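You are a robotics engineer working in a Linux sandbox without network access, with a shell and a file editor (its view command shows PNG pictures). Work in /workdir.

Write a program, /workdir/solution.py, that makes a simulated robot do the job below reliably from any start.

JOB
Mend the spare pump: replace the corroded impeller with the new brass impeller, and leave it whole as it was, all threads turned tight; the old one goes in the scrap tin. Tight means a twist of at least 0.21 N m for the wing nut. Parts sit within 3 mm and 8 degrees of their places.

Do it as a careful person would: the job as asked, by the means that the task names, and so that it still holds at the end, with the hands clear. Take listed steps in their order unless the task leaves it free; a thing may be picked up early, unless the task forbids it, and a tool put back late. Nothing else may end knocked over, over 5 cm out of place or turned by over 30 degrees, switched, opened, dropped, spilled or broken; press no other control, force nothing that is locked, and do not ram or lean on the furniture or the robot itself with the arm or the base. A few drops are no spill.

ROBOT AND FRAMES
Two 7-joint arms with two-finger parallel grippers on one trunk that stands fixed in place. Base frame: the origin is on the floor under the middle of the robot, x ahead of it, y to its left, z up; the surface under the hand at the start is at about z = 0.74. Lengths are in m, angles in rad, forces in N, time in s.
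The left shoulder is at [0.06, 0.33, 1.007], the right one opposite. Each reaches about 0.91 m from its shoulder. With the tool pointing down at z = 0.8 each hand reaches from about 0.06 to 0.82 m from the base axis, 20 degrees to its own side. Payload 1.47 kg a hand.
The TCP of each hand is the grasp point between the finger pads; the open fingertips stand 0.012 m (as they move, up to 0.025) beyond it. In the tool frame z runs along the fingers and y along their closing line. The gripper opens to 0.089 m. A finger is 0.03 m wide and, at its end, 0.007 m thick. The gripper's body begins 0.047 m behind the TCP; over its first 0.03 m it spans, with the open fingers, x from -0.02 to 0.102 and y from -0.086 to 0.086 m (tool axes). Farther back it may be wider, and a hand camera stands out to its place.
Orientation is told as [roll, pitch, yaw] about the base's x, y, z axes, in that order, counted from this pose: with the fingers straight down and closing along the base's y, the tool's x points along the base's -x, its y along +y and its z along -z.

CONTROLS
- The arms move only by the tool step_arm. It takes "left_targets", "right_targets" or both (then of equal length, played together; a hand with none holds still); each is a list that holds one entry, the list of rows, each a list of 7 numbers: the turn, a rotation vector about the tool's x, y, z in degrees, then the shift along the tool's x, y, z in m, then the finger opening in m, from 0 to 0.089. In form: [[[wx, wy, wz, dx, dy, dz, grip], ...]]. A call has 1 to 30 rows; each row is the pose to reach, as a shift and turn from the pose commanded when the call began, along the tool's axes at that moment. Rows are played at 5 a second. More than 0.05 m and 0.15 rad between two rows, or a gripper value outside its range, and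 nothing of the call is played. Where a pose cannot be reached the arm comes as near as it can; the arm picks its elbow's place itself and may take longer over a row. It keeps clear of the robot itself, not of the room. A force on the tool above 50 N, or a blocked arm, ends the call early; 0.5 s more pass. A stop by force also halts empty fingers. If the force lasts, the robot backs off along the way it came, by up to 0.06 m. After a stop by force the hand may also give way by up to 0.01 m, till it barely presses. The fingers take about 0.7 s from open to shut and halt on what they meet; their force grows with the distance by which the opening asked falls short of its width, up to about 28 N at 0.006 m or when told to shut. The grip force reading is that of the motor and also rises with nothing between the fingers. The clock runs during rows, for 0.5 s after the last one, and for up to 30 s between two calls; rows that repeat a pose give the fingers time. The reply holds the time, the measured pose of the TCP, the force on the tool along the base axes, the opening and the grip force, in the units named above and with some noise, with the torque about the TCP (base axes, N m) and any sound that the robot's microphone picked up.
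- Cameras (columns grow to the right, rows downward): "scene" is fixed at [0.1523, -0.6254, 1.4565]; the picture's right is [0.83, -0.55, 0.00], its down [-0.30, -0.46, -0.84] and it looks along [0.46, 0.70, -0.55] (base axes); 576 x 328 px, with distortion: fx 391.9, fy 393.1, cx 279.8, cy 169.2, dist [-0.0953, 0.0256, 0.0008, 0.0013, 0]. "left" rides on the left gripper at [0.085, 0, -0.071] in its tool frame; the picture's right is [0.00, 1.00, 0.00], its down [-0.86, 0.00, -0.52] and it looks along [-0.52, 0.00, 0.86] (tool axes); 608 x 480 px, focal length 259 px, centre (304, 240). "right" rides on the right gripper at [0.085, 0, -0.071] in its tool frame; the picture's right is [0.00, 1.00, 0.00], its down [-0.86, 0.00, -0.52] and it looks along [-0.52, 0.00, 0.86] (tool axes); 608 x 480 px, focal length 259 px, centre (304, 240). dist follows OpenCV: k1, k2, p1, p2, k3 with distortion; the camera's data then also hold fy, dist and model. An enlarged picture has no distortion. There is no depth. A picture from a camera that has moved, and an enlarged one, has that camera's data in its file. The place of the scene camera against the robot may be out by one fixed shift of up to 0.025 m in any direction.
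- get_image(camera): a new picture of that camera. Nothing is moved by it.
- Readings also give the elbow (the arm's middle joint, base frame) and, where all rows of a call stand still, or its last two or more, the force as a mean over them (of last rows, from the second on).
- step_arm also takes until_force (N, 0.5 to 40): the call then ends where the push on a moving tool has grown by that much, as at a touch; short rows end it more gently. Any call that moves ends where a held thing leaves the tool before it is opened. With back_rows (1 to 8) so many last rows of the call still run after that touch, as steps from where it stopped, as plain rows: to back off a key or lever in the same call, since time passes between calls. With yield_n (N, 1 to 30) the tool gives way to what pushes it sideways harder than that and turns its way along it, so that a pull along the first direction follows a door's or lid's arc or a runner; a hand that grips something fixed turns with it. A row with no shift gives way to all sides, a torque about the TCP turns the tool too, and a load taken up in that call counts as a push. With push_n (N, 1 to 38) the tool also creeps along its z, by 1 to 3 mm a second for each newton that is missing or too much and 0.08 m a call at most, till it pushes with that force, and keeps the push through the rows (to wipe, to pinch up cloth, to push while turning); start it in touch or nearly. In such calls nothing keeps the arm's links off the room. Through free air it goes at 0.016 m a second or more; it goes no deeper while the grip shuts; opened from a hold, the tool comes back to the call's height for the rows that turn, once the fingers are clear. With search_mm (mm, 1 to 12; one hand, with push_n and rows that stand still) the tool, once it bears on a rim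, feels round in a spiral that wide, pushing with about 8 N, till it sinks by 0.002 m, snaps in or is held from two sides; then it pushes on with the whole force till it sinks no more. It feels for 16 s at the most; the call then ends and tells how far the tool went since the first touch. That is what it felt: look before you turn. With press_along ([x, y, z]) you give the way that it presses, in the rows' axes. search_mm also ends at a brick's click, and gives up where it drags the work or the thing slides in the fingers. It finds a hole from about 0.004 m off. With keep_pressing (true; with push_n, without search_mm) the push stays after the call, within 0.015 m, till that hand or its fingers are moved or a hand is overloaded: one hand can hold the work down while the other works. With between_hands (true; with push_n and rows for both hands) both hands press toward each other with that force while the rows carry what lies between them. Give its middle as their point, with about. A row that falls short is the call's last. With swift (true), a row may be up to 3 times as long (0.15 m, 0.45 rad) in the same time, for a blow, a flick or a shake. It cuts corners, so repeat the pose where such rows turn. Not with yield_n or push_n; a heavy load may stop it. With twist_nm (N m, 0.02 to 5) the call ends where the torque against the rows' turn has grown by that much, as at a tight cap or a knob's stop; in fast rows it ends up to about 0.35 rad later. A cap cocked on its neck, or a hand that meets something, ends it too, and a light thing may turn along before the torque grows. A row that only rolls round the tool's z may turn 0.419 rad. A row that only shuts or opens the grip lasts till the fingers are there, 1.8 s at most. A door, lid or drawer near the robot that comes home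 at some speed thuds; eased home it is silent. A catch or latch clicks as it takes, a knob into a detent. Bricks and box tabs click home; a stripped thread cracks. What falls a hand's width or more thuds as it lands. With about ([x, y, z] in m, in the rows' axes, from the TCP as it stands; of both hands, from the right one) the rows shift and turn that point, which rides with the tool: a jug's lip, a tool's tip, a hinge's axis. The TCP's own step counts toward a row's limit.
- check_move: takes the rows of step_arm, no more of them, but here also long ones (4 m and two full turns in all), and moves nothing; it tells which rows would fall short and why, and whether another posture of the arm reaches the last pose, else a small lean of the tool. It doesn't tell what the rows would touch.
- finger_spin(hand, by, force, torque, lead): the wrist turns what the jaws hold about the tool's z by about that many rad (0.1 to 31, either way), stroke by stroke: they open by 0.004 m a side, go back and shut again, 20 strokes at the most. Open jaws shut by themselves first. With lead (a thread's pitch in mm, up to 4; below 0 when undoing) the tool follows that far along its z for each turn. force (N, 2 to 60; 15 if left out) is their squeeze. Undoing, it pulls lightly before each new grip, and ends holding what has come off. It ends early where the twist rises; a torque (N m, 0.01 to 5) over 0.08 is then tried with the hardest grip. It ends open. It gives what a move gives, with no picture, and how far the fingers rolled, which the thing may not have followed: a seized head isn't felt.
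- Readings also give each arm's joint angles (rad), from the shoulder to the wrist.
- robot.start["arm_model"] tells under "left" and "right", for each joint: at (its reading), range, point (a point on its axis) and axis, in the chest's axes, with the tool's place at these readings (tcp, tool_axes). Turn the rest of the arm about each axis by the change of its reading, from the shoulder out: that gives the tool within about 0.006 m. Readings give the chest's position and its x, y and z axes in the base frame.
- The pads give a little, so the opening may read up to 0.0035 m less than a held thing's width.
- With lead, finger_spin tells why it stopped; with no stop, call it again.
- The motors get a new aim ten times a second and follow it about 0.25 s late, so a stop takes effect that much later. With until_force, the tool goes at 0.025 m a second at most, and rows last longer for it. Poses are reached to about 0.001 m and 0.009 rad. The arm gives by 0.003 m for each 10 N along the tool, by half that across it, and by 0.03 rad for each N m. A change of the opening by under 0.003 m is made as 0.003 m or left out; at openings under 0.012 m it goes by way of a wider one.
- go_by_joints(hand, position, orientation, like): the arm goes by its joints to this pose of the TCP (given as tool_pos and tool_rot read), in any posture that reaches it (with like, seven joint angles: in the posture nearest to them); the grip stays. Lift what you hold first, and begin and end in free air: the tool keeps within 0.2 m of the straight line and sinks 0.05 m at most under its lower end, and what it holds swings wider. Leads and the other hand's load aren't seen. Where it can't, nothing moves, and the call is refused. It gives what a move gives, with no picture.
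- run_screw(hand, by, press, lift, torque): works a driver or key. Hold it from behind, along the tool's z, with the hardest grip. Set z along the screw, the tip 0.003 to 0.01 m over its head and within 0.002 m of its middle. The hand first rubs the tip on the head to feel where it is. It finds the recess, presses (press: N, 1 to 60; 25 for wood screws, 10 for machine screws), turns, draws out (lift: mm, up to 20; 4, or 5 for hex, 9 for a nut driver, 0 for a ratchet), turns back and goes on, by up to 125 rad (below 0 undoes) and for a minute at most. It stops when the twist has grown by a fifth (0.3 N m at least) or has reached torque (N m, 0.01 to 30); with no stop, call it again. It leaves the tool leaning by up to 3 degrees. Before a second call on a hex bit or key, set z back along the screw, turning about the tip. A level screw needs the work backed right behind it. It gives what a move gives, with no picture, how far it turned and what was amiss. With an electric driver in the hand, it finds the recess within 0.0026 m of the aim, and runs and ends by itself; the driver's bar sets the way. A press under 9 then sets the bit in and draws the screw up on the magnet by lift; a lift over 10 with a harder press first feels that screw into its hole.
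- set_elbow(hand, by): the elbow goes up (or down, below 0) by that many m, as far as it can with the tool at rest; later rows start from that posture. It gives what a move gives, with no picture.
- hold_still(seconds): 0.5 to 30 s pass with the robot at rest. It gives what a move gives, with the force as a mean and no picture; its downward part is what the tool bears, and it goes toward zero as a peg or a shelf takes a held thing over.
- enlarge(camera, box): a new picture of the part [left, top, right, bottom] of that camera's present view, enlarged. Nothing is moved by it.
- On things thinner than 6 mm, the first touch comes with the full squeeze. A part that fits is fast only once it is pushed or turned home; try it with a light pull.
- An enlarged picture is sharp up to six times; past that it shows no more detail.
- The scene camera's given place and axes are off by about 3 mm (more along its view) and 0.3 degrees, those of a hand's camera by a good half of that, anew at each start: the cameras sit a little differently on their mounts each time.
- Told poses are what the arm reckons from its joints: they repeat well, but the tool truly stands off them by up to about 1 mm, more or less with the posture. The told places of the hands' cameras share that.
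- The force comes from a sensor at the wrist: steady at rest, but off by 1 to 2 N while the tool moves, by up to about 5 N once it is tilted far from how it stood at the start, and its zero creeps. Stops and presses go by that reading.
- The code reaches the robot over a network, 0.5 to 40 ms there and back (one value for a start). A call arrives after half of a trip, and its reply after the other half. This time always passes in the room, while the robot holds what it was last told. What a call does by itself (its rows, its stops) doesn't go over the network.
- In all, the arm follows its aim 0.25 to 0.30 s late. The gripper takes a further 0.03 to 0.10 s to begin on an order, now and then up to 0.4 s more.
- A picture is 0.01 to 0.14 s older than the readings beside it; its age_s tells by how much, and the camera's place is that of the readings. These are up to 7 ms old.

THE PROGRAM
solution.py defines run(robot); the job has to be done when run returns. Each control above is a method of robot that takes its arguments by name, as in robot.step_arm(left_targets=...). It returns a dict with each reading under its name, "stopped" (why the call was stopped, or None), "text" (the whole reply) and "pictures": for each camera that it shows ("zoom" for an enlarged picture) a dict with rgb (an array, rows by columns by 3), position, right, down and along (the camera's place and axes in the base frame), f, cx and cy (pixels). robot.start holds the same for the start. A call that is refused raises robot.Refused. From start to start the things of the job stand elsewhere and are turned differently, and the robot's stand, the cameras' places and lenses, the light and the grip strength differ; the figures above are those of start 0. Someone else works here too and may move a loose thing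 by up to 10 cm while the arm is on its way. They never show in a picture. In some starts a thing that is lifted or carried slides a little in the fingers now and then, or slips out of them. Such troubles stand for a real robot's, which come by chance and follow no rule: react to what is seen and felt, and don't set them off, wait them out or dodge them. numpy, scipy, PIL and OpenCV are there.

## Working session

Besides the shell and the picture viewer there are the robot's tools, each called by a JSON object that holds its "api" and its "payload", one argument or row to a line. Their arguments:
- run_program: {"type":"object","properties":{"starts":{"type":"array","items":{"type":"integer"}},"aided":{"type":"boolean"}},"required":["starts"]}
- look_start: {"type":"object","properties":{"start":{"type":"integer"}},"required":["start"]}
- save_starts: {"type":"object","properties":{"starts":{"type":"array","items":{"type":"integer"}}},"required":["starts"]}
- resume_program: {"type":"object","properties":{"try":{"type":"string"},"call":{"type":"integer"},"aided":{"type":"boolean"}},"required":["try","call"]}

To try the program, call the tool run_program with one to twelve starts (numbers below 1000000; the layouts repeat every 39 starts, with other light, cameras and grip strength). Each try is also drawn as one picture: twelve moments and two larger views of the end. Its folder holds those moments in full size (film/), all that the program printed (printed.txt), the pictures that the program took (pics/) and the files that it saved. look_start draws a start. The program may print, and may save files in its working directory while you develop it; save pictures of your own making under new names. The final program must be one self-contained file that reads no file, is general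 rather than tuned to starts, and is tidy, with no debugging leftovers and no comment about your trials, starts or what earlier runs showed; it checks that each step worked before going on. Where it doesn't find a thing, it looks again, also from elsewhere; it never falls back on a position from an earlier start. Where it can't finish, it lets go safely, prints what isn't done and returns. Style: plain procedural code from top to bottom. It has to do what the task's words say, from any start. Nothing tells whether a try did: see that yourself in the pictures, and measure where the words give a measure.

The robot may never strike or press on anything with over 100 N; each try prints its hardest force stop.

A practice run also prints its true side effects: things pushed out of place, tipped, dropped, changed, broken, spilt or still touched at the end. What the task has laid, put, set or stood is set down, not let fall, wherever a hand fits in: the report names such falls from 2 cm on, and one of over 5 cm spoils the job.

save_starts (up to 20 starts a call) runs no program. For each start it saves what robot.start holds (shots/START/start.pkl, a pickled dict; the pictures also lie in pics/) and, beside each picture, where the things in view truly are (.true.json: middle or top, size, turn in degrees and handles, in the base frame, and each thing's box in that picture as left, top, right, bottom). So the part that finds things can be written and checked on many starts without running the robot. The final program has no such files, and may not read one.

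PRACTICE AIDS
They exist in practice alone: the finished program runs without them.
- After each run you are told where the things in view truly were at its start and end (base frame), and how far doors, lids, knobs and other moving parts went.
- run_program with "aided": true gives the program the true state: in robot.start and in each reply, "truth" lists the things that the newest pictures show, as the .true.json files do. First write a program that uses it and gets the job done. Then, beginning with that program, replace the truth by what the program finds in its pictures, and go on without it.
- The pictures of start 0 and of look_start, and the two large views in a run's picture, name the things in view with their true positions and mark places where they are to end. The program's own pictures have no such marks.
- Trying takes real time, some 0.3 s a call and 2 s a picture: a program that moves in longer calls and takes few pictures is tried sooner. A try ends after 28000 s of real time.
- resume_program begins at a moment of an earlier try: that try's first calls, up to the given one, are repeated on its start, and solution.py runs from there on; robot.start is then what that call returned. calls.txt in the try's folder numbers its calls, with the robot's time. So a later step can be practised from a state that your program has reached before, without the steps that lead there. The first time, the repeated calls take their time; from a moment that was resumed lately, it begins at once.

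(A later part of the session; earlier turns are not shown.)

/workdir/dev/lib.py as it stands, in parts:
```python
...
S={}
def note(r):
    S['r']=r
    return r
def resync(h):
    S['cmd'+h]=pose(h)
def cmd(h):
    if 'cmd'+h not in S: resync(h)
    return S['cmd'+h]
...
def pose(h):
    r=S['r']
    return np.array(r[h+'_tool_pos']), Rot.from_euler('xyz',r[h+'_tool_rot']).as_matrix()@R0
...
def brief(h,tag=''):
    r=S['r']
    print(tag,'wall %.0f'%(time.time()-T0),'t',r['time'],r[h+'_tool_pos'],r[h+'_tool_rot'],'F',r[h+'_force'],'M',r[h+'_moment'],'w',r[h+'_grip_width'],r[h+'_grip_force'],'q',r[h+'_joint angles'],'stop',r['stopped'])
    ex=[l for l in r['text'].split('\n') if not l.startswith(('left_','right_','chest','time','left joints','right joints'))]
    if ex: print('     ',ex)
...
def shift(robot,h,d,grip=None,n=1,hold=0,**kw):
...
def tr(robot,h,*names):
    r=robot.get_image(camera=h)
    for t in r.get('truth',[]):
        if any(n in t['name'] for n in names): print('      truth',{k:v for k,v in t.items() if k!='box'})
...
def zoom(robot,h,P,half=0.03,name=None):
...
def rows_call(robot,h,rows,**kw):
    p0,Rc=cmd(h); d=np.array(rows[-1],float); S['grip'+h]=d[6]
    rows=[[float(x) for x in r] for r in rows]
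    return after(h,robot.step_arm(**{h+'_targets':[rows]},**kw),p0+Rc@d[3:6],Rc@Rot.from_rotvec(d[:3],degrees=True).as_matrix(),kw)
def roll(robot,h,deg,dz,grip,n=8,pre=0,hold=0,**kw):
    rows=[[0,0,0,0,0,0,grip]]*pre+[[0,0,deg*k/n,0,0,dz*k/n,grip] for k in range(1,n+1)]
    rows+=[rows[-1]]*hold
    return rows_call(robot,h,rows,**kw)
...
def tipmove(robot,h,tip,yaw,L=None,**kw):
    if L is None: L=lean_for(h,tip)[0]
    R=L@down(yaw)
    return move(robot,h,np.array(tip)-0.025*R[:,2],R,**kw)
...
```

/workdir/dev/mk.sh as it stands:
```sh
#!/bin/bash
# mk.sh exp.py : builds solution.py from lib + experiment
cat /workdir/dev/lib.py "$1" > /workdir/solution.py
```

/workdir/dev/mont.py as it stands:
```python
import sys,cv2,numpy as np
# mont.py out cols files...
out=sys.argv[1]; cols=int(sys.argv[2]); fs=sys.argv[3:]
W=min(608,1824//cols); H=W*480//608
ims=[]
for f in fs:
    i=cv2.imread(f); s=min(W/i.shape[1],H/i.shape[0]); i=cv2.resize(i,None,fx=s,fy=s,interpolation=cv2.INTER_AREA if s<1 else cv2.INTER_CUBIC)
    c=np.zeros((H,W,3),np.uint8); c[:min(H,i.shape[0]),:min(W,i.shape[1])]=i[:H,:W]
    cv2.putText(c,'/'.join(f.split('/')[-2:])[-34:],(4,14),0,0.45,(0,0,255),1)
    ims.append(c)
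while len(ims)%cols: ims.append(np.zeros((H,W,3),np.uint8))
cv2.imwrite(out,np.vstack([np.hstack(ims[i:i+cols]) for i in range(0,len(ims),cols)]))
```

```bash
cd /workdir/runs/010_start5; grep -v stopped.in.row.*\"\] printed.txt | cut -c1-130 | head -16;  python3 ../../dev/mont.py ../../dev/a.png 4 ../009_start5/{cover,open,cap}.png capoff.png captable.png old.png old2.png oldup.png empty.png shaft.png shaft2.png shaft3.png
```

```text
 wall 6 t 284.8 [0.4712, 0.1598, 0.9544] [0.0, -0.001, 1.574] F [0.0, -0.2, -2.7] M [0.02, 0.02, 0.01] w 0.0419 28.2 q [2.051, -0.
 wall 9 t 286.4 [0.471, 0.1595, 0.7903] [-0.007, 0.0, 1.567] F [-0.3, -0.1, -2.8] M [0.0, -0.02, 0.02] w 0.0419 28.2 q [2.236, -0.
down wall 12 t 288.3 [0.4714, 0.1599, 0.7839] [0.002, 0.0, 1.566] F [0.0, 0.1, -2.7] M [-0.01, 0.0, 0.03] w 0.0419 27.9 q [2.248, 
at wall 22 t 296.1 [0.6287, 0.102, 0.9088] [-0.005, 0.003, 1.574] F [0.0, -0.2, -0.2] M [0.02, 0.01, 0.02] w 0.0344 0.0 q [2.724, 
shut wall 23 t 297.3 [0.6297, 0.1006, 0.9089] [-0.009, 0.007, 1.574] F [4.1, -2.2, -0.2] M [-0.02, -0.04, -0.01] w 0.018 27.2 q [2
pulled wall 27 t 299.4 [0.628, 0.1006, 0.9392] [-0.005, 0.003, 1.574] F [0.1, -0.1, -0.4] M [0.02, 0.02, 0.01] w 0.018 28.2 q [2.7
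      ['heard: pop']
down wall 38 t 304.1 [0.5588, 0.2311, 0.7686] [-0.009, 0.0, 1.574] F [0.1, -0.3, 0.0] M [0.02, 0.01, 0.02] w 0.018 28.3 q [2.264, 
vanes wall 56 t 315.3 [0.631, 0.0999, 0.8863] [0.001, 0.002, 1.574] F [-0.2, 0.0, 0.7] M [0.01, -0.01, 0.02] w 0.0353 0.1 q [2.744
shut wall 60 t 317.0 [0.6305, 0.0998, 0.8885] [0.001, 0.003, 1.574] F [-1.6, -0.1, -0.1] M [0.03, -0.01, 0.01] w 0.0223 27.9 q [2.
pull wall 61 t 317.9 [0.6305, 0.0999, 0.8886] [0.001, 0.002, 1.574] F [-0.1, -0.2, -1.9] M [0.01, 0.0, 0.01] w 0.0223 28.2 q [2.74
pull wall 63 t 318.9 [0.6306, 0.0997, 0.8907] [0.001, 0.003, 1.574] F [-0.3, -0.1, -2.1] M [0.02, 0.0, 0.02] w 0.0223 27.8 q [2.74
pull wall 64 t 319.8 [0.6305, 0.0998, 0.8922] [0.001, 0.003, 1.574] F [-0.2, -0.1, -1.9] M [0.04, 0.04, 0.02] w 0.0223 27.6 q [2.7
pull wall 66 t 320.8 [0.6303, 0.0998, 0.8936] [0.001, 0.003, 1.574] F [-0.3, 0.0, -2.1] M [0.01, 0.02, 0.01] w 0.0223 27.6 q [2.74
pulled wall 72 t 324.3 [0.6312, 0.0998, 0.9442] [0.001, 0.003, 1.574] F [-0.1, -0.2, -2.2] M [0.03, -0.01, 0.01] w 0.0223 28.2 q [
      truth {'name': 'corroded impeller', 'centre': [0.631, 0.1, 0.922], 'size': [0.068, 0.068, 0.028], 'yaw': -90.0, 'tilt': 0, '
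```

View /workdir/dev/a.png

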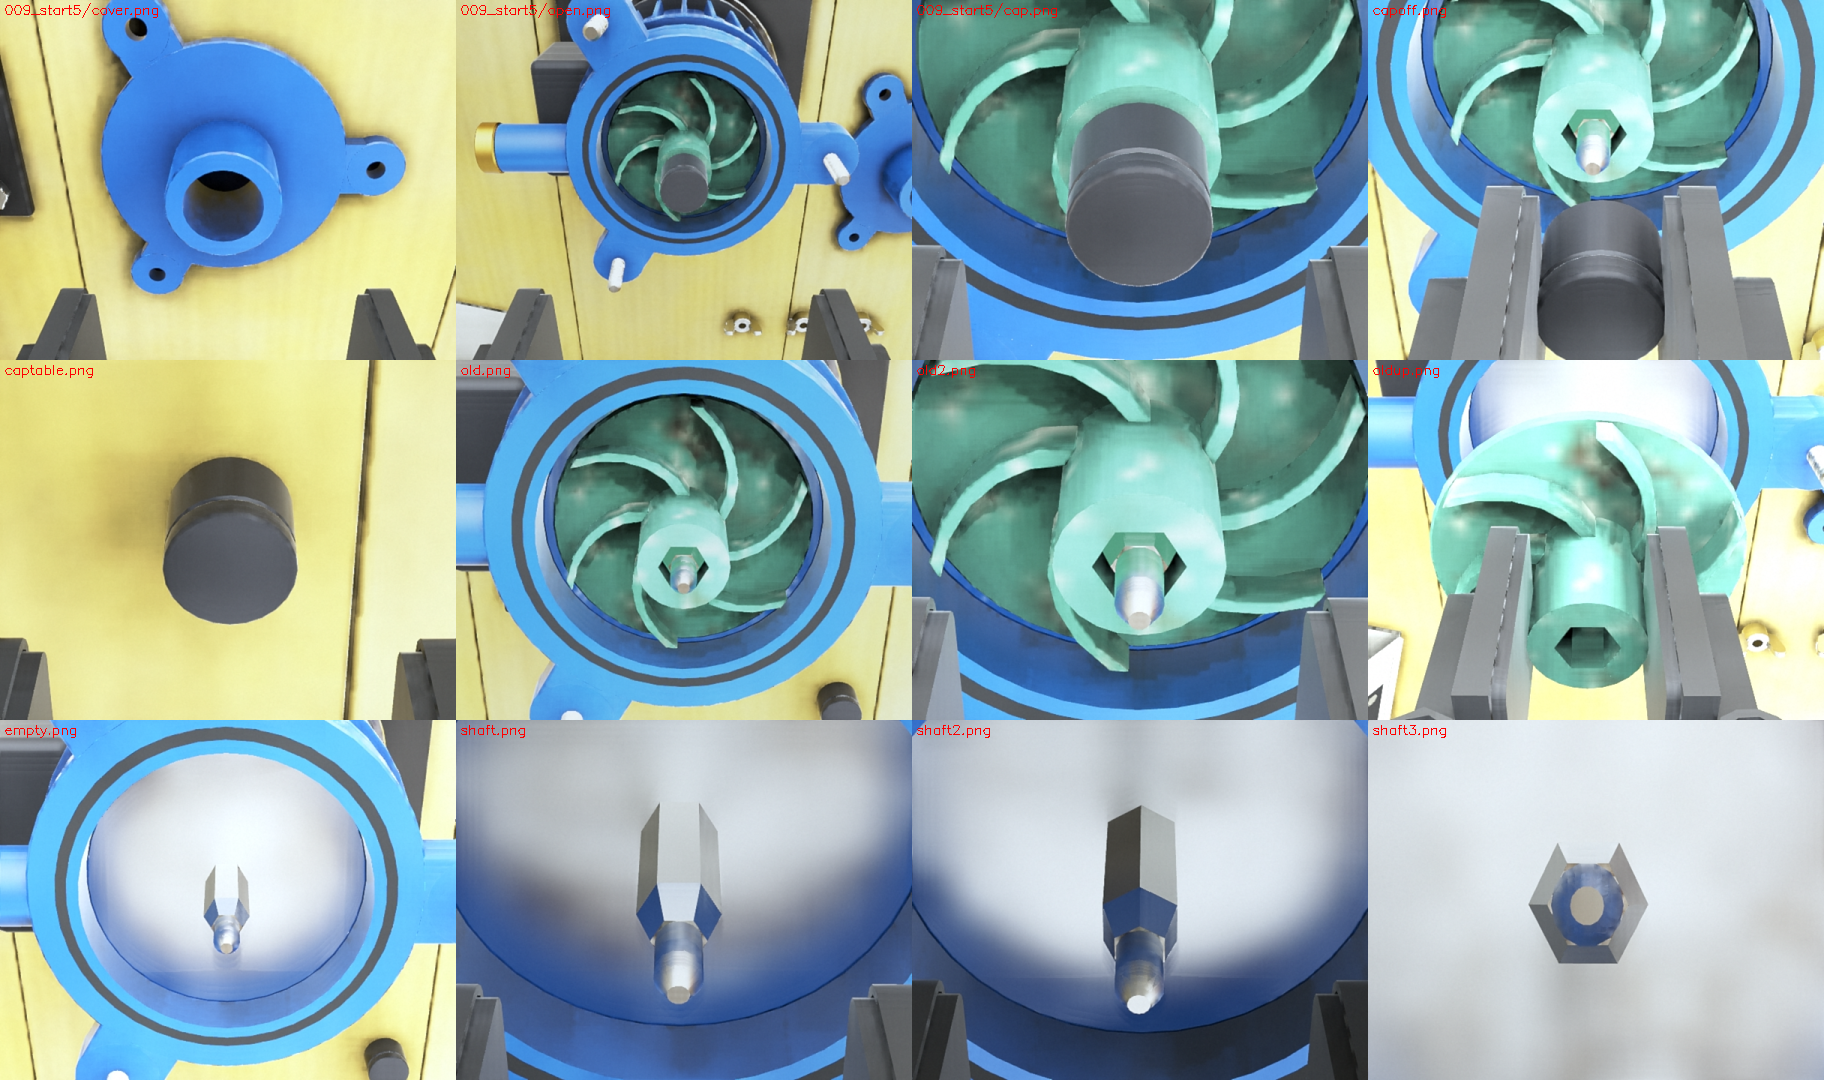

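```bash
cd /workdir; tail -2 runs/010_start5/calls.txt
cat > dev/e7.py <<'E'
def lower(robot,h,dist,f,step=0.002,tag='lower'):
    r=shift(robot,h,[0,0,dist],n=min(30,int(np.ceil(dist/step))),until_force=f); r['stopped']=r['stopped'] and r['stopped'][:60]; r['text']='\n'.join(l for l in r['text'].split('\n') if not l.startswith('stopped')); brief(h,tag)
def run(robot):
    note(robot.start); h='left'; S['grip'+h]=0.035
    C=np.array([0.63,0.10,0.0]); Z=np.array([0,0,1.])
    Q=np.array([0.4592,0.0204,0])
    tipmove(robot,h,Q+0.94*Z,90); tipmove(robot,h,Q+0.79*Z,90); tipmove(robot,h,Q+0.752*Z,90,step=0.01)
    shift(robot,h,[0,0,0],grip=0.0); brief(h,'shut')
    tipmove(robot,h,Q+0.93*Z,90); tipmove(robot,h,C+0.93*Z,90)
    for off,yaw in (([0.0005,0,0],105),([0.0005,0,0],97),([0.0025,0,0],90),([0.0005,0.001,0],93)):
        tipmove(robot,h,C+off+0.908*Z,yaw); brief(h,'over')
        lower(robot,h,0.05,5); tr(robot,h,'corr')
        if yaw!=93: shift(robot,h,[0,0,-(0.935-pose(h)[0][2])],n=4)
    shift(robot,h,[0,0,0],grip=0.035); tipmove(robot,h,C+0.93*Z,90); tr(robot,h,'corr')
    Q=np.array([0.5588,0.2311,0])
    tipmove(robot,h,Q+0.94*Z,90); tipmove(robot,h,Q+0.78*Z,90); tipmove(robot,h,Q+0.744*Z,90,step=0.01)
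    shift(robot,h,[0,0,0],grip=0.0); brief(h,'shut')
    tipmove(robot,h,Q+0.93*Z,90); tipmove(robot,h,C+0.93*Z,90)
    for off in ([0.003,0,0],[0.0,0.0015,0]):
        tipmove(robot,h,C+off+0.9*Z,90); brief(h,'over')
        lower(robot,h,0.022,3); tr(robot,h,'cap')
        if off[0]: shift(robot,h,[0,0,-0.015],n=2)
    for k in range(7):
        shift(robot,h,[0,0,0.0015],hold=1); brief(h,'push')
        if S['r'][h+'_force'][2]>22: break
    tr(robot,h,'cap')
    resync(h); shift(robot,h,[0,0,0],grip=0.035); tipmove(robot,h,C+0.94*Z,90,grip=0.06); tr(robot,h,'cap')
    Q=np.array([0.4714,0.1599,0])
    tipmove(robot,h,Q+0.94*Z,90); tipmove(robot,h,Q+0.79*Z,90); tipmove(robot,h,Q+0.759*Z,90,step=0.01)
    shift(robot,h,[0,0,0],grip=0.0); brief(h,'shut')
    tipmove(robot,h,Q+0.94*Z,90); tipmove(robot,h,C+0.94*Z,90)
    for off,yaw in (([0.0005,0,0],93),([0.0025,0,0],90),([0.0005,0.001,0],90)):
        tipmove(robot,h,C+off+0.92*Z,yaw); brief(h,'over'); zoom(robot,h,C+0.88*Z,0.07,'coverover')
        lower(robot,h,0.04,6); tr(robot,h,'cover')
        if off[1]==0: shift(robot,h,[0,0,-(0.945-pose(h)[0][2])],n=4)
    shift(robot,h,[0,0,0],grip=0.06); tipmove(robot,h,C+0.95*Z,90); tr(robot,h,'cover')
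    Q=np.array([0.48,0.2998,0]); N=C+[-0.062,0,0]
    tipmove(robot,h,Q+0.94*Z,180,grip=0.02); tipmove(robot,h,Q+0.78*Z,180); tipmove(robot,h,Q+0.7525*Z,180,step=0.01)
    shift(robot,h,[0,0,0],grip=0.0); brief(h,'shut')
    tipmove(robot,h,Q+0.93*Z,180); tipmove(robot,h,N+0.93*Z,270)
    for off in ([0.003,0,0],[0.002,0,0],[0.0,0.001,0]):
        tipmove(robot,h,N+off+0.905*Z,270); brief(h,'over')
        lower(robot,h,0.02,3,step=0.001)
        if off[1]==0: shift(robot,h,[0,0,-0.01],n=2)
    for k in range(16):
        roll(robot,h,180,0.0015,0.0,twist_nm=0.15); brief(h,'turned %d'%k)
        if S['r']['stopped']: break
        if k<3:
            shift(robot,h,[0,0,-0.003],hold=1); brief(h,'pull'); shift(robot,h,[0,0,0.003])
        rows=[[0,0,0,0,0,-0.001,0.0],[0,0,0,0,0,-0.001,0.04]]+[[0,0,-22.5*j,0,0,-0.001,0.04] for j in range(1,9)]+[[0,0,-180,0,0,-0.001,0.0]]
        rows_call(robot,h,rows)
    for k in range(12):
        roll(robot,h,5,0,0.0,n=1,hold=2); brief(h,'tight')
        if abs(S['r'][h+'_moment'][2])>0.35: break
    tr(robot,h,'nut')
E
dev/mk.sh dev/e7.py
```

```text
177 342.3 s enlarge
178 342.4 s get_image
```

{"api": "resume_program", "payload": {
  "try": "010_start5",
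  "call": 178,
  "aided": true
}}

```text
start 5: the program ran to its end; ended at 572 s after 139 calls; force stops 0; side effects: none; picture: runs/011_start5/film.png
truly, at the start (base frame, m): brass impeller middle [0.72, -0.092, 0.754], turned -161.0 degrees; pump cover middle [0.618, 0.1, 0.886], turned -90.0 degrees; shaft cap middle [0.63, 0.1, 0.888], turned -90.0 degrees; wing nut middle [0.568, 0.1, 0.884], turned -90.0 degrees; wing nut middle [0.661, 0.046, 0.884], turned -90.0 degrees; wing nut middle [0.661, 0.154, 0.884], turned -90.0 degrees; scrap tin top [0.57, -0.237, 0.744], turned -113.0 degrees
truly, at the end (base frame, m): brass impeller middle [0.72, -0.092, 0.754], turned -161.0 degrees; pump cover middle [0.618, 0.1, 0.886], turned -90.0 degrees; shaft cap middle [0.63, 0.1, 0.888], turned -89.0 degrees; wing nut middle [0.53, 0.299, 0.75], turned 0.0 degrees; wing nut middle [0.497, 0.065, 0.747], turned -58.0 degrees; wing nut middle [0.581, 0.3, 0.75], turned 0.0 degrees; corroded impeller middle [0.63, 0.099, 0.866], turned -90.0 degrees; scrap tin top [0.57, -0.237, 0.744], turned -113.0 degrees; scrap tin middle [0.57, -0.237, 0.757], turned -113.0 degrees
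548] stop None
tight wall 480 t 560.8 [0.5676, 0.1009, 0.9143] [-0.002, 0.003, -1.738] F [0.1, -0.1, 0.2] M [0.03, 0.03, 0.02] w 0.0 22.7 q [1.283, 0.578, -1.054, 1.735, 0.543, 1.157, 1.473] stop None
tight wall 481 t 562.0 [0.5676, 0.1007, 0.9142] [-0.002, 0.003, -1.833] F [0.0, -0.1, 0.1] M [0.02, 0.01, 0.02] w 0.0 22.3 q [1.272, 0.565, -1.035, 1.737, 0.525, 1.15, 1.389] stop None
tight wall 483 t 563.1 [0.5676, 0.1012, 0.9147] [-0.002, 0.003, -1.913] F [0.1, -0.2, 0.2] M [0.05, 0.04, 0.01] w 0.0 22.4 q [1.262, 0.555, -1.019, 1.738, 0.511, 1.145, 1.316] stop None
tight wall 484 t 564.3 [0.5676, 0.1012, 0.9146] [-0.002, 0.004, -2.0] F [-0.1, -0.4, 0.0] M [0.08, -0.02, 0.02] w 0.0 22.7 q [1.25, 0.545, -1.002, 1.74, 0.496, 1.138, 1.239] stop None
tight wall 486 t 565.4 [0.5677, 0.101, 0.9146] [-0.004, 0.002, -2.094] F [-0.2, -0.2, 0.0] M [0.03, -0.01, 0.02] w 0.0 22.5 q [1.232, 0.536, -0.979, 1.737, 0.482, 1.138, 1.154] stop None
tight wall 487 t 566.6 [0.5677, 0.1009, 0.9146] [-0.004, 0.002, -2.182] F [0.0, -0.1, 0.3] M [0.03, 0.02, 0.02] w 0.0 22.7 q [1.22, 0.525, -0.962, 1.738, 0.468, 1.133, 1.077] stop None
tight wall 489 t 567.7 [0.5677, 0.1008, 0.9145] [-0.004, 0.002, -2.265] F [0.1, -0.2, 0.2] M [0.04, 0.03, 0.01] w 0.0 22.5 q [1.21, 0.517, -0.944, 1.74, 0.454, 1.127, 1.0] stop None
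tight wall 491 t 568.9 [0.5677, 0.1009, 0.9145] [-0.005, 0.004, -2.351] F [-0.1, -0.3, 0.1] M [0.04, -0.01, 0.01] w 0.0 21.7 q [1.197, 0.508, -0.927, 1.742, 0.442, 1.122, 0.923] stop None
tight wall 493 t 570.0 [0.5677, 0.1012, 0.9147] [-0.005, 0.004, -2.442] F [0.1, -0.2, 0.1] M [0.03, 0.01, 0.02] w 0.0 22.7 q [1.204, 0.511, -0.935, 1.742, 0.447, 1.124, 0.829] stop None
tight wall 495 t 571.2 [0.5677, 0.1011, 0.9146] [-0.005, 0.004, -2.527] F [0.1, -0.2, 0.1] M [0.03, 0.02, 0.02] w 0.0 22.7 q [1.192, 0.503, -0.918, 1.742, 0.433, 1.119, 0.75] stop None
tight wall 497 t 572.3 [0.5676, 0.1015, 0.9148] [-0.005, 0.0, -2.613] F [0.2, -0.2, 0.0] M [0.03, 0.05, 0.02] w 0.0 22.9 q [1.175, 0.494, -0.899, 1.742, 0.422, 1.119, 0.672] stop None
      truth {'name': 'wing nut', 'centre': [0.53, 0.299, 0.75], 'size': [0.031, 0.015, 0.019], 'yaw': 0.0, 'tilt': 0, 'foot_top_z': [0.74, 0.759]}
      truth {'name': 'wing nut', 'centre': [0.497, 0.065, 0.747], 'size': [0.031, 0.015, 0.019], 'yaw': -58.0, 'tilt': 120, 'foot_top_z': [0.735, 0.758]}
      truth {'name': 'wing nut', 'centre': [0.581, 0.3, 0.75], 'size': [0.031, 0.015, 0.019], 'yaw': 0.0, 'tilt': 0, 'foot_top_z': [0.74, 0.759]}
```

```bash
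cd /workdir/runs/011_start5; grep -v 'stopped.in.row.*\"\]' printed.txt | sed -E "s/ q \[[^]]*\]//; s/wall [0-9]+ //; s/'size': \[[^]]*\], //; s/stop None//; s/stopped in row//" | cut -c1-150 | grep -v "^over"
```

```text
shut t 347.9 [0.4575, 0.0205, 0.7775] [0.003, 0.0, 1.569] F [-0.4, -0.1, -0.2] M [0.02, 0.01, 0.01] w 0.0223 28.0 
lower t 355.4 [0.6304, 0.0997, 0.9117] [0.003, -0.002, 1.827] F [0.6, -0.8, -2.2] M [0.04, -0.02, 0.0] w 0.0223 28.0 stop  14 (left hand): the force o
      truth {'name': 'corroded impeller', 'centre': [0.63, 0.1, 0.888], 'yaw': -76.0, 'tilt': 0, 'foot_top_z': [0.874, 0.902]}
lower t 363.3 [0.63, 0.0998, 0.8894] [0.003, 0.005, 1.698] F [0.1, -0.4, -1.9] M [0.07, 0.02, 0.02] w 0.0223 28.2 stop  25 (left hand): the force on t
      truth {'name': 'corroded impeller', 'centre': [0.63, 0.1, 0.866], 'yaw': -83.0, 'tilt': 0, 'foot_top_z': [0.852, 0.88]}
lower t 368.0 [0.6324, 0.0997, 0.9173] [-0.005, -0.002, 1.569] F [-0.9, -0.8, 0.1] M [0.0, 0.02, 0.02] w 0.0223 28.3 stop  10 (left hand): the force o
      truth {'name': 'corroded impeller', 'centre': [0.632, 0.1, 0.894], 'yaw': -90.0, 'tilt': 1, 'foot_top_z': [0.88, 0.909]}
lower t 374.6 [0.6302, 0.1, 0.8977] [0.003, 0.002, 1.623] F [-0.5, -3.8, -2.8] M [-0.06, 0.03, 0.01] w 0.0223 27.7 stop  20 (left hand): the force on 
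      truth {'name': 'corroded impeller', 'centre': [0.63, 0.1, 0.874], 'yaw': -87.0, 'tilt': 0, 'foot_top_z': [0.86, 0.889]}
      truth {'name': 'corroded impeller', 'centre': [0.63, 0.099, 0.866], 'yaw': -90.0, 'tilt': 0, 'foot_top_z': [0.852, 0.88]}
shut t 383.3 [0.5592, 0.2327, 0.77] [0.0, -0.006, 1.571] F [-0.1, -0.3, 0.1] M [0.05, 0.01, 0.02] w 0.018 28.1 
lower t 390.9 [0.6338, 0.101, 0.9209] [0.002, -0.006, 1.571] F [-0.2, -0.2, 0.6] M [0.04, 0.0, 0.02] w 0.018 28.3 stop  5 (left hand): the force on th
      truth {'name': 'shaft cap', 'centre': [0.634, 0.099, 0.899], 'yaw': -90.0, 'tilt': 0, 'foot_top_z': [0.891, 0.907]}
lower t 395.0 [0.6299, 0.102, 0.9115] [-0.002, 0.003, 1.57] F [-0.1, -0.1, 0.8] M [0.04, 0.01, 0.01] w 0.018 28.2 stop  9 (left hand): the force on th
      truth {'name': 'shaft cap', 'centre': [0.63, 0.1, 0.89], 'yaw': -90.0, 'tilt': 0, 'foot_top_z': [0.881, 0.898]}
push t 396.0 [0.63, 0.102, 0.9114] [-0.004, 0.003, 1.57] F [-0.2, 0.1, 2.5] M [0.04, -0.01, 0.01] w 0.018 27.7 
push t 396.9 [0.63, 0.102, 0.9113] [-0.004, 0.003, 1.57] F [-1.0, 0.7, 5.7] M [0.06, 0.03, 0.01] w 0.018 28.3 
push t 397.9 [0.6301, 0.1019, 0.9113] [-0.004, 0.003, 1.57] F [-1.6, 1.2, 7.2] M [0.07, 0.05, 0.01] w 0.018 27.7 
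push t 398.8 [0.6301, 0.1019, 0.9111] [-0.005, 0.004, 1.571] F [-2.5, 2.0, 9.9] M [0.07, 0.09, 0.01] w 0.018 28.5 
push t 399.8 [0.6298, 0.1025, 0.9104] [-0.005, 0.002, 1.571] F [-2.7, 2.2, 10.2] M [0.09, 0.11, -0.02] w 0.018 27.8 
      ['heard: snap']
push t 400.7 [0.6299, 0.1024, 0.9104] [-0.003, 0.002, 1.571] F [-5.3, 4.9, 14.0] M [0.13, 0.15, -0.02] w 0.018 28.3 
push t 401.7 [0.6298, 0.1025, 0.9104] [-0.005, 0.004, 1.571] F [-4.4, 3.5, 15.0] M [0.09, 0.13, -0.02] w 0.018 28.1 
      truth {'name': 'shaft cap', 'centre': [0.63, 0.1, 0.888], 'yaw': -89.0, 'tilt': 0, 'foot_top_z': [0.88, 0.896]}
      truth {'name': 'shaft cap', 'centre': [0.63, 0.1, 0.888], 'yaw': -89.0, 'tilt': 0, 'foot_top_z': [0.88, 0.896]}
shut t 410.3 [0.4711, 0.1595, 0.7748] [0.002, -0.003, 1.571] F [-1.0, 0.5, 1.7] M [0.02, 0.13, -0.01] w 0.0419 27.4 
lower t 416.9 [0.631, 0.0991, 0.9206] [0.002, -0.002, 1.622] F [0.1, -0.1, -1.7] M [-0.02, -0.03, 0.01] w 0.0419 27.9 stop  11 (left hand): the force 
      truth {'name': 'pump cover', 'centre': [0.619, 0.099, 0.906], 'yaw': -87.0, 'tilt': 0, 'foot_top_z': [0.886, 0.926]}
lower t 423.1 [0.6322, 0.1007, 0.9204] [0.0, -0.001, 1.576] F [-0.1, -0.2, -2.0] M [0.03, -0.02, 0.02] w 0.0419 27.7 stop  16 (left hand): the force o
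      truth {'name': 'pump cover', 'centre': [0.62, 0.101, 0.906], 'yaw': -90.0, 'tilt': 0, 'foot_top_z': [0.886, 0.926]}
lower t 429.6 [0.6301, 0.1007, 0.92] [0.003, -0.002, 1.567] F [-0.4, -0.8, -2.2] M [0.03, 0.02, 0.05] w 0.0419 28.2 stop  15 (left hand): the force on
      truth {'name': 'pump cover', 'centre': [0.618, 0.101, 0.905], 'yaw': -90.0, 'tilt': 0, 'foot_top_z': [0.885, 0.926]}
      truth {'name': 'pump cover', 'centre': [0.618, 0.1, 0.886], 'yaw': -90.0, 'tilt': 0, 'foot_top_z': [0.866, 0.906]}
shut t 438.7 [0.4803, 0.299, 0.7763] [0.002, 0.0, -3.142] F [-0.3, -0.2, 0.4] M [0.06, -0.03, 0.01] w 0.004 26.1 
lower t 447.0 [0.571, 0.0999, 0.9226] [0.004, -0.007, -1.572] F [-0.2, 0.0, 0.4] M [-0.01, -0.04, 0.02] w 0.004 25.6 stop  11 (left hand): the force o
lower t 451.1 [0.5703, 0.0999, 0.9228] [0.002, 0.002, -1.572] F [-0.1, -0.1, 0.4] M [0.03, -0.01, 0.01] w 0.004 25.5 stop  10 (left hand): the force o
lower t 455.1 [0.5673, 0.1016, 0.9225] [0.002, 0.002, -1.573] F [-0.1, -0.2, 0.5] M [0.03, -0.03, 0.02] w 0.004 26.2 stop  9 (left hand): the force on
turned 0 t 457.3 [0.5676, 0.1005, 0.9209] [-0.002, 0.003, 1.572] F [2.0, -2.6, -0.6] M [-0.07, -0.09, 0.01] w 0.004 25.5 
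pull t 458.2 [0.5672, 0.1015, 0.9244] [0.002, 0.0, 1.576] F [-0.2, -0.3, 0.0] M [0.05, -0.01, 0.03] w 0.004 26.1 
turned 1 t 465.1 [0.5668, 0.101, 0.9206] [0.002, -0.004, 1.567] F [-0.4, -0.2, -0.1] M [0.04, -0.04, 0.01] w 0.0 22.9 
pull t 466.0 [0.568, 0.1011, 0.9237] [0.0, -0.004, 1.573] F [0.3, -0.1, 0.1] M [0.02, 0.05, 0.02] w 0.0 22.4 
turned 2 t 473.1 [0.5677, 0.1015, 0.9199] [0.002, -0.003, 1.573] F [0.1, -0.2, 0.1] M [0.03, 0.03, -0.01] w 0.0 22.5 
pull t 474.0 [0.568, 0.1013, 0.923] [0.002, -0.003, 1.573] F [0.1, -0.4, 0.3] M [0.06, 0.02, 0.02] w 0.0 22.2 
turned 3 t 480.9 [0.5676, 0.1011, 0.9197] [0.007, -0.006, 1.566] F [-0.1, -0.2, 0.0] M [0.03, -0.01, 0.02] w 0.0 22.9 
turned 4 t 486.9 [0.5677, 0.1013, 0.9193] [0.0, -0.002, 1.567] F [0.0, -0.6, 0.1] M [0.09, 0.01, 0.01] w 0.0 23.1 
turned 5 t 493.1 [0.5678, 0.1018, 0.9183] [0.002, -0.005, 1.571] F [0.2, -0.5, 0.3] M [0.08, 0.04, 0.01] w 0.0 23.0 
turned 6 t 499.4 [0.5679, 0.1009, 0.9186] [0.004, -0.002, 1.573] F [0.0, -0.2, 0.5] M [0.03, 0.01, 0.02] w 0.0 22.8 
turned 7 t 505.4 [0.5673, 0.1016, 0.9174] [0.0, -0.005, 1.571] F [0.0, -0.1, 0.4] M [0.0, 0.03, 0.01] w 0.0 22.6 
turned 8 t 511.5 [0.5676, 0.1012, 0.9168] [0.002, -0.003, 1.567] F [0.2, -0.4, 0.4] M [0.05, 0.04, 0.01] w 0.0 23.1 
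turned 9 t 517.6 [0.5675, 0.1014, 0.9169] [0.007, -0.004, 1.571] F [0.0, -0.3, 0.2] M [0.05, 0.0, 0.01] w 0.0 23.0 
turned 10 t 523.7 [0.5678, 0.1015, 0.9162] [-0.002, -0.004, 1.572] F [-0.1, -0.6, 0.3] M [0.09, -0.01, 0.03] w 0.0 22.5 
turned 11 t 529.8 [0.5676, 0.1013, 0.9161] [-0.002, -0.002, 1.569] F [0.0, 0.0, -0.1] M [0.02, 0.01, 0.02] w 0.0 23.0 
turned 12 t 536.1 [0.5681, 0.1008, 0.9151] [0.004, -0.004, 1.565] F [0.2, 0.1, 0.5] M [0.01, 0.03, 0.01] w 0.0 22.6 
turned 13 t 542.2 [0.5678, 0.1013, 0.9146] [0.002, 0.0, 1.573] F [-0.2, -0.3, 0.0] M [0.06, -0.02, 0.0] w 0.0 22.2 
turned 14 t 548.5 [0.5683, 0.1012, 0.9142] [0.002, -0.005, 1.569] F [-0.1, -0.4, 0.1] M [0.06, 0.0, 0.02] w 0.0 22.8 
turned 15 t 554.6 [0.5681, 0.1008, 0.9143] [0.002, -0.005, 1.567] F [-0.1, 0.0, 0.2] M [0.0, -0.01, 0.02] w 0.0 22.7 
tight t 559.7 [0.5676, 0.101, 0.9143] [-0.002, 0.004, -1.653] F [-0.1, -0.2, -0.1] M [0.03, 0.0, 0.01] w 0.0 22.5 
tight t 560.8 [0.5676, 0.1009, 0.9143] [-0.002, 0.003, -1.738] F [0.1, -0.1, 0.2] M [0.03, 0.03, 0.02] w 0.0 22.7 
tight t 562.0 [0.5676, 0.1007, 0.9142] [-0.002, 0.003, -1.833] F [0.0, -0.1, 0.1] M [0.02, 0.01, 0.02] w 0.0 22.3 
tight t 563.1 [0.5676, 0.1012, 0.9147] [-0.002, 0.003, -1.913] F [0.1, -0.2, 0.2] M [0.05, 0.04, 0.01] w 0.0 22.4 
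tight t 564.3 [0.5676, 0.1012, 0.9146] [-0.002, 0.004, -2.0] F [-0.1, -0.4, 0.0] M [0.08, -0.02, 0.02] w 0.0 22.7 
tight t 565.4 [0.5677, 0.101, 0.9146] [-0.004, 0.002, -2.094] F [-0.2, -0.2, 0.0] M [0.03, -0.01, 0.02] w 0.0 22.5 
tight t 566.6 [0.5677, 0.1009, 0.9146] [-0.004, 0.002, -2.182] F [0.0, -0.1, 0.3] M [0.03, 0.02, 0.02] w 0.0 22.7 
tight t 567.7 [0.5677, 0.1008, 0.9145] [-0.004, 0.002, -2.265] F [0.1, -0.2, 0.2] M [0.04, 0.03, 0.01] w 0.0 22.5 
tight t 568.9 [0.5677, 0.1009, 0.9145] [-0.005, 0.004, -2.351] F [-0.1, -0.3, 0.1] M [0.04, -0.01, 0.01] w 0.0 21.7 
tight t 570.0 [0.5677, 0.1012, 0.9147] [-0.005, 0.004, -2.442] F [0.1, -0.2, 0.1] M [0.03, 0.01, 0.02] w 0.0 22.7 
tight t 571.2 [0.5677, 0.1011, 0.9146] [-0.005, 0.004, -2.527] F [0.1, -0.2, 0.1] M [0.03, 0.02, 0.02] w 0.0 22.7 
tight t 572.3 [0.5676, 0.1015, 0.9148] [-0.005, 0.0, -2.613] F [0.2, -0.2, 0.0] M [0.03, 0.05, 0.02] w 0.0 22.9 
      truth {'name': 'wing nut', 'centre': [0.53, 0.299, 0.75], 'yaw': 0.0, 'tilt': 0, 'foot_top_z': [0.74, 0.759]}
      truth {'name': 'wing nut', 'centre': [0.497, 0.065, 0.747], 'yaw': -58.0, 'tilt': 120, 'foot_top_z': [0.735, 0.758]}
      truth {'name': 'wing nut', 'centre': [0.581, 0.3, 0.75], 'yaw': 0.0, 'tilt': 0, 'foot_top_z': [0.74, 0.759]}grep: warning: stray \ before "
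```

```bash
cd /workdir
cat > dev/e8.py <<'E'
def short(r):
    r['stopped']=r['stopped'] and r['stopped'][:160]; r['text']='\n'.join(l for l in r['text'].split('\n') if not l.startswith('stopped'))
def lower(robot,h,dist,f,step=0.002,tag='lower',**kw):
    p0,Rc=cmd(h)
    r=shift(robot,h,[0,0,dist],n=min(30,int(np.ceil(dist/step))),until_force=f,**kw)
    if r['stopped']: S['cmd'+h]=(p0+Rc[:,2]*((pose(h)[0]-p0)@Rc[:,2]),Rc); r['stopped']='touch'
    short(r); brief(h,tag)
def fine(robot,h,tip,yaw,**kw):
    for k in range(3):
        tipmove(robot,h,tip,yaw,hold=2,**kw)
        e=np.linalg.norm(pose(h)[0]-cmd(h)[0]); a=Rot.from_matrix(pose(h)[1].T@cmd(h)[1]).magnitude()
        print('   fine %.2f mm %.4f'%(e*1000,a))
        if e<0.0004 and a<0.006: break
        resync(h)
def run(robot):
    note(robot.start); h='left'; S['grip'+h]=0.06
    C=np.array([0.63,0.10,0.0]); Z=np.array([0,0,1.])
    Q=np.array([0.4714,0.1599,0])
    tipmove(robot,h,Q+0.94*Z,90); fine(robot,h,Q+0.79*Z,90); tipmove(robot,h,Q+0.759*Z,90,step=0.01)
    shift(robot,h,[0,0,0],grip=0.0); brief(h,'shut')
    tipmove(robot,h,Q+0.94*Z,90); tipmove(robot,h,C+0.94*Z,90)
    fine(robot,h,C+[0.0005,0.001,0]+0.909*Z,90); brief(h,'over')
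    lower(robot,h,0.028,10,yield_n=1.5); 
    fine(robot,h,C+[0.003,0.0,0]+0.909*Z,90); brief(h,'over')
    lower(robot,h,0.028,4)
    short(shift(robot,h,[0,0,0],n=2,push_n=10,search_mm=5)); brief(h,'search'); tr(robot,h,'cover')
    shift(robot,h,[0,0,0],grip=0.06); tipmove(robot,h,C+0.95*Z,90)
    for Q,N,off in ((np.array([0.48,0.2998,0]),C+[-0.062,0,0],[0.002,0.001,0]),(np.array([0.53,0.2993,0]),C+[0.031,0.0537,0],[0,0.0008,0])):
        tipmove(robot,h,Q+0.94*Z,180,grip=0.02); fine(robot,h,Q+0.77*Z,180); tipmove(robot,h,Q+0.7525*Z,180,step=0.01,hold=1)
        shift(robot,h,[0,0,0],grip=0.0); brief(h,'shut')
        tipmove(robot,h,Q+0.93*Z,180); tipmove(robot,h,N+0.93*Z,270)
        fine(robot,h,N+off+0.903*Z,270); brief(h,'over')
        if off[0]:
            lower(robot,h,0.014,3,step=0.001)
            short(shift(robot,h,[0,0,0],n=2,push_n=6,search_mm=4)); brief(h,'search')
        else:
            lower(robot,h,0.014,4,step=0.001,yield_n=1)
        tr(robot,h,'nut')
        fast=False
        for k in range(18):
            short(roll(robot,h,180,0.0015,0.0,twist_nm=0.12)); brief(h,'turned %d'%k)
            if S['r']['stopped']: break
            if not fast:
                shift(robot,h,[0,0,-0.003],hold=1); brief(h,'pull'); fast=S['r'][h+'_force'][2]<-2
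                shift(robot,h,[0,0,0.003])
            if not fast:
                roll(robot,h,-180,-0.0015,0.0); brief(h,'back')
                if k>2: return
                continue
            rows=[[0,0,0,0,0,-0.001,0.0],[0,0,0,0,0,-0.001,0.04]]+[[0,0,-22.5*j,0,0,-0.001,0.04] for j in range(1,9)]+[[0,0,-180,0,0,-0.001,0.0]]
            rows_call(robot,h,rows)
        for k in range(25):
            roll(robot,h,3,0,0.0,n=1,hold=2); brief(h,'tight')
            if abs(S['r'][h+'_moment'][2])>(0.33 if off[0] else 0.8): break
        tr(robot,h,'nut')
        resync(h); shift(robot,h,[0,0,0],grip=0.02); shift(robot,h,[0,0,-0.04],n=2)
E
dev/mk.sh dev/e8.py; cat > dev/show.sh <<'E'
#!/bin/bash
grep -v 'stopped.in.row.*\]$' $1/printed.txt | sed -E "s/ q \[[^]]*\]//; s/wall [0-9]+ //; s/'size': \[[^]]*\], //; s/stop None//; s/stopped in row//"
E
chmod +x dev/show.sh
```

```text
(no output)
```

{"api": "resume_program", "payload": {
  "try": "010_start5",
  "call": 178,
  "aided": true
}}

```text
start 5: the program ran to its end; ended at 624 s after 146 calls; force stops 0; side effects: none; picture: runs/012_start5/film.png
truly, at the start (base frame, m): brass impeller middle [0.72, -0.092, 0.754], turned -161.0 degrees; pump cover middle [0.618, 0.1, 0.886], turned -90.0 degrees; shaft cap middle [0.63, 0.1, 0.888], turned -90.0 degrees; wing nut middle [0.568, 0.1, 0.884], turned -90.0 degrees; wing nut middle [0.661, 0.046, 0.884], turned -90.0 degrees; wing nut middle [0.661, 0.154, 0.884], turned -90.0 degrees; scrap tin top [0.57, -0.237, 0.744], turned -113.0 degrees
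truly, at the end (base frame, m): brass impeller middle [0.72, -0.092, 0.754], turned -161.0 degrees; pump cover middle [0.619, 0.1, 0.886], turned -90.0 degrees; shaft cap middle [0.559, 0.23, 0.748], turned -90.0 degrees; wing nut middle [0.661, 0.154, 0.884], turned 15.0 degrees; wing nut middle [0.568, 0.1, 0.884], turned 58.0 degrees; wing nut middle [0.581, 0.3, 0.75], turned 0.0 degrees; corroded impeller middle [0.459, 0.021, 0.754], turned -90.0 degrees; scrap tin top [0.57, -0.237, 0.744], turned -113.0 degrees; spare pump leaflet middle [0.894, 0.478, 0.873], turned -105.0 degrees; scrap tin middle [0.57, -0.237, 0.757], turned -113.0 degrees
7, 0.1543, 0.9111] [0.005, -0.009, -2.478] F [-0.6, 0.0, 1.0] M [-0.19, 0.18, 0.4] w 0.0043 26.2 q [0.848, 0.756, -0.848, 1.363, 0.578, 1.278, 0.632] stop None
tight wall 592 t 611.5 [0.6617, 0.1542, 0.9111] [0.005, -0.008, -2.531] F [2.3, -0.3, 0.1] M [-0.14, 0.11, 0.49] w 0.0043 25.9 q [0.843, 0.75, -0.838, 1.365, 0.569, 1.274, 0.585] stop None
tight wall 598 t 612.7 [0.6618, 0.1542, 0.9111] [0.007, -0.009, -2.585] F [-1.2, -0.4, 1.2] M [-0.11, 0.19, 0.51] w 0.0043 26.2 q [0.836, 0.747, -0.826, 1.363, 0.562, 1.272, 0.534] stop None
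tight wall 604 t 613.8 [0.6618, 0.1542, 0.9111] [0.007, -0.009, -2.632] F [0.4, -0.6, 0.2] M [0.17, -0.21, 0.58] w 0.0043 26.3 q [0.829, 0.744, -0.817, 1.363, 0.553, 1.269, 0.49] stop None
tight wall 609 t 615.0 [0.6618, 0.1542, 0.9111] [0.007, -0.008, -2.683] F [-1.7, -0.6, 1.1] M [-0.01, 0.05, 0.63] w 0.0049 26.4 q [0.824, 0.738, -0.806, 1.365, 0.546, 1.267, 0.445] stop None
tight wall 617 t 616.1 [0.6619, 0.1542, 0.9111] [0.009, -0.008, -2.738] F [-0.6, -0.8, 0.2] M [0.1, -0.18, 0.67] w 0.0049 26.5 q [0.817, 0.735, -0.794, 1.363, 0.538, 1.264, 0.393] stop None
tight wall 623 t 617.3 [0.6619, 0.1541, 0.9112] [0.009, -0.009, -2.787] F [-0.3, -0.8, 0.1] M [0.1, -0.17, 0.7] w 0.0052 26.6 q [0.812, 0.731, -0.784, 1.365, 0.531, 1.262, 0.347] stop None
tight wall 628 t 618.4 [0.6619, 0.1541, 0.9112] [0.01, -0.008, -2.841] F [1.8, -0.8, 0.2] M [-0.08, 0.13, 0.73] w 0.0056 26.8 q [0.824, 0.738, -0.806, 1.365, 0.548, 1.267, 0.284] stop None
tight wall 634 t 619.6 [0.6619, 0.1541, 0.9112] [0.011, -0.009, -2.889] F [-1.5, -1.0, 0.9] M [0.09, -0.16, 0.76] w 0.0059 27.3 q [0.817, 0.735, -0.798, 1.363, 0.541, 1.265, 0.241] stop None
tight wall 639 t 620.7 [0.662, 0.1541, 0.9112] [0.009, -0.009, -2.943] F [1.6, -0.7, 0.0] M [-0.01, -0.06, 0.78] w 0.0065 27.5 q [0.812, 0.733, -0.785, 1.36, 0.531, 1.265, 0.194] stop None
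tight wall 646 t 621.9 [0.662, 0.1541, 0.9112] [0.01, -0.007, -2.997] F [2.4, -2.2, 0.3] M [-0.14, 0.2, 0.81] w 0.0076 27.9 q [0.805, 0.728, -0.775, 1.363, 0.524, 1.26, 0.143] stop None
      truth {'name': 'wing nut', 'centre': [0.661, 0.154, 0.884], 'size': [0.031, 0.015, 0.019], 'yaw': 15.0, 'tilt': 0, 'foot_top_z': [0.874, 0.893]}
      truth {'name': 'wing nut', 'centre': [0.568, 0.1, 0.884], 'size': [0.031, 0.015, 0.019], 'yaw': 58.0, 'tilt': 0, 'foot_top_z': [0.874, 0.893]}
      truth {'name': 'wing nut', 'centre': [0.581, 0.3, 0.75], 'size': [0.031, 0.015, 0.019], 'yaw': 0.0, 'tilt': 0, 'foot_top_z': [0.74, 0.759]}
```

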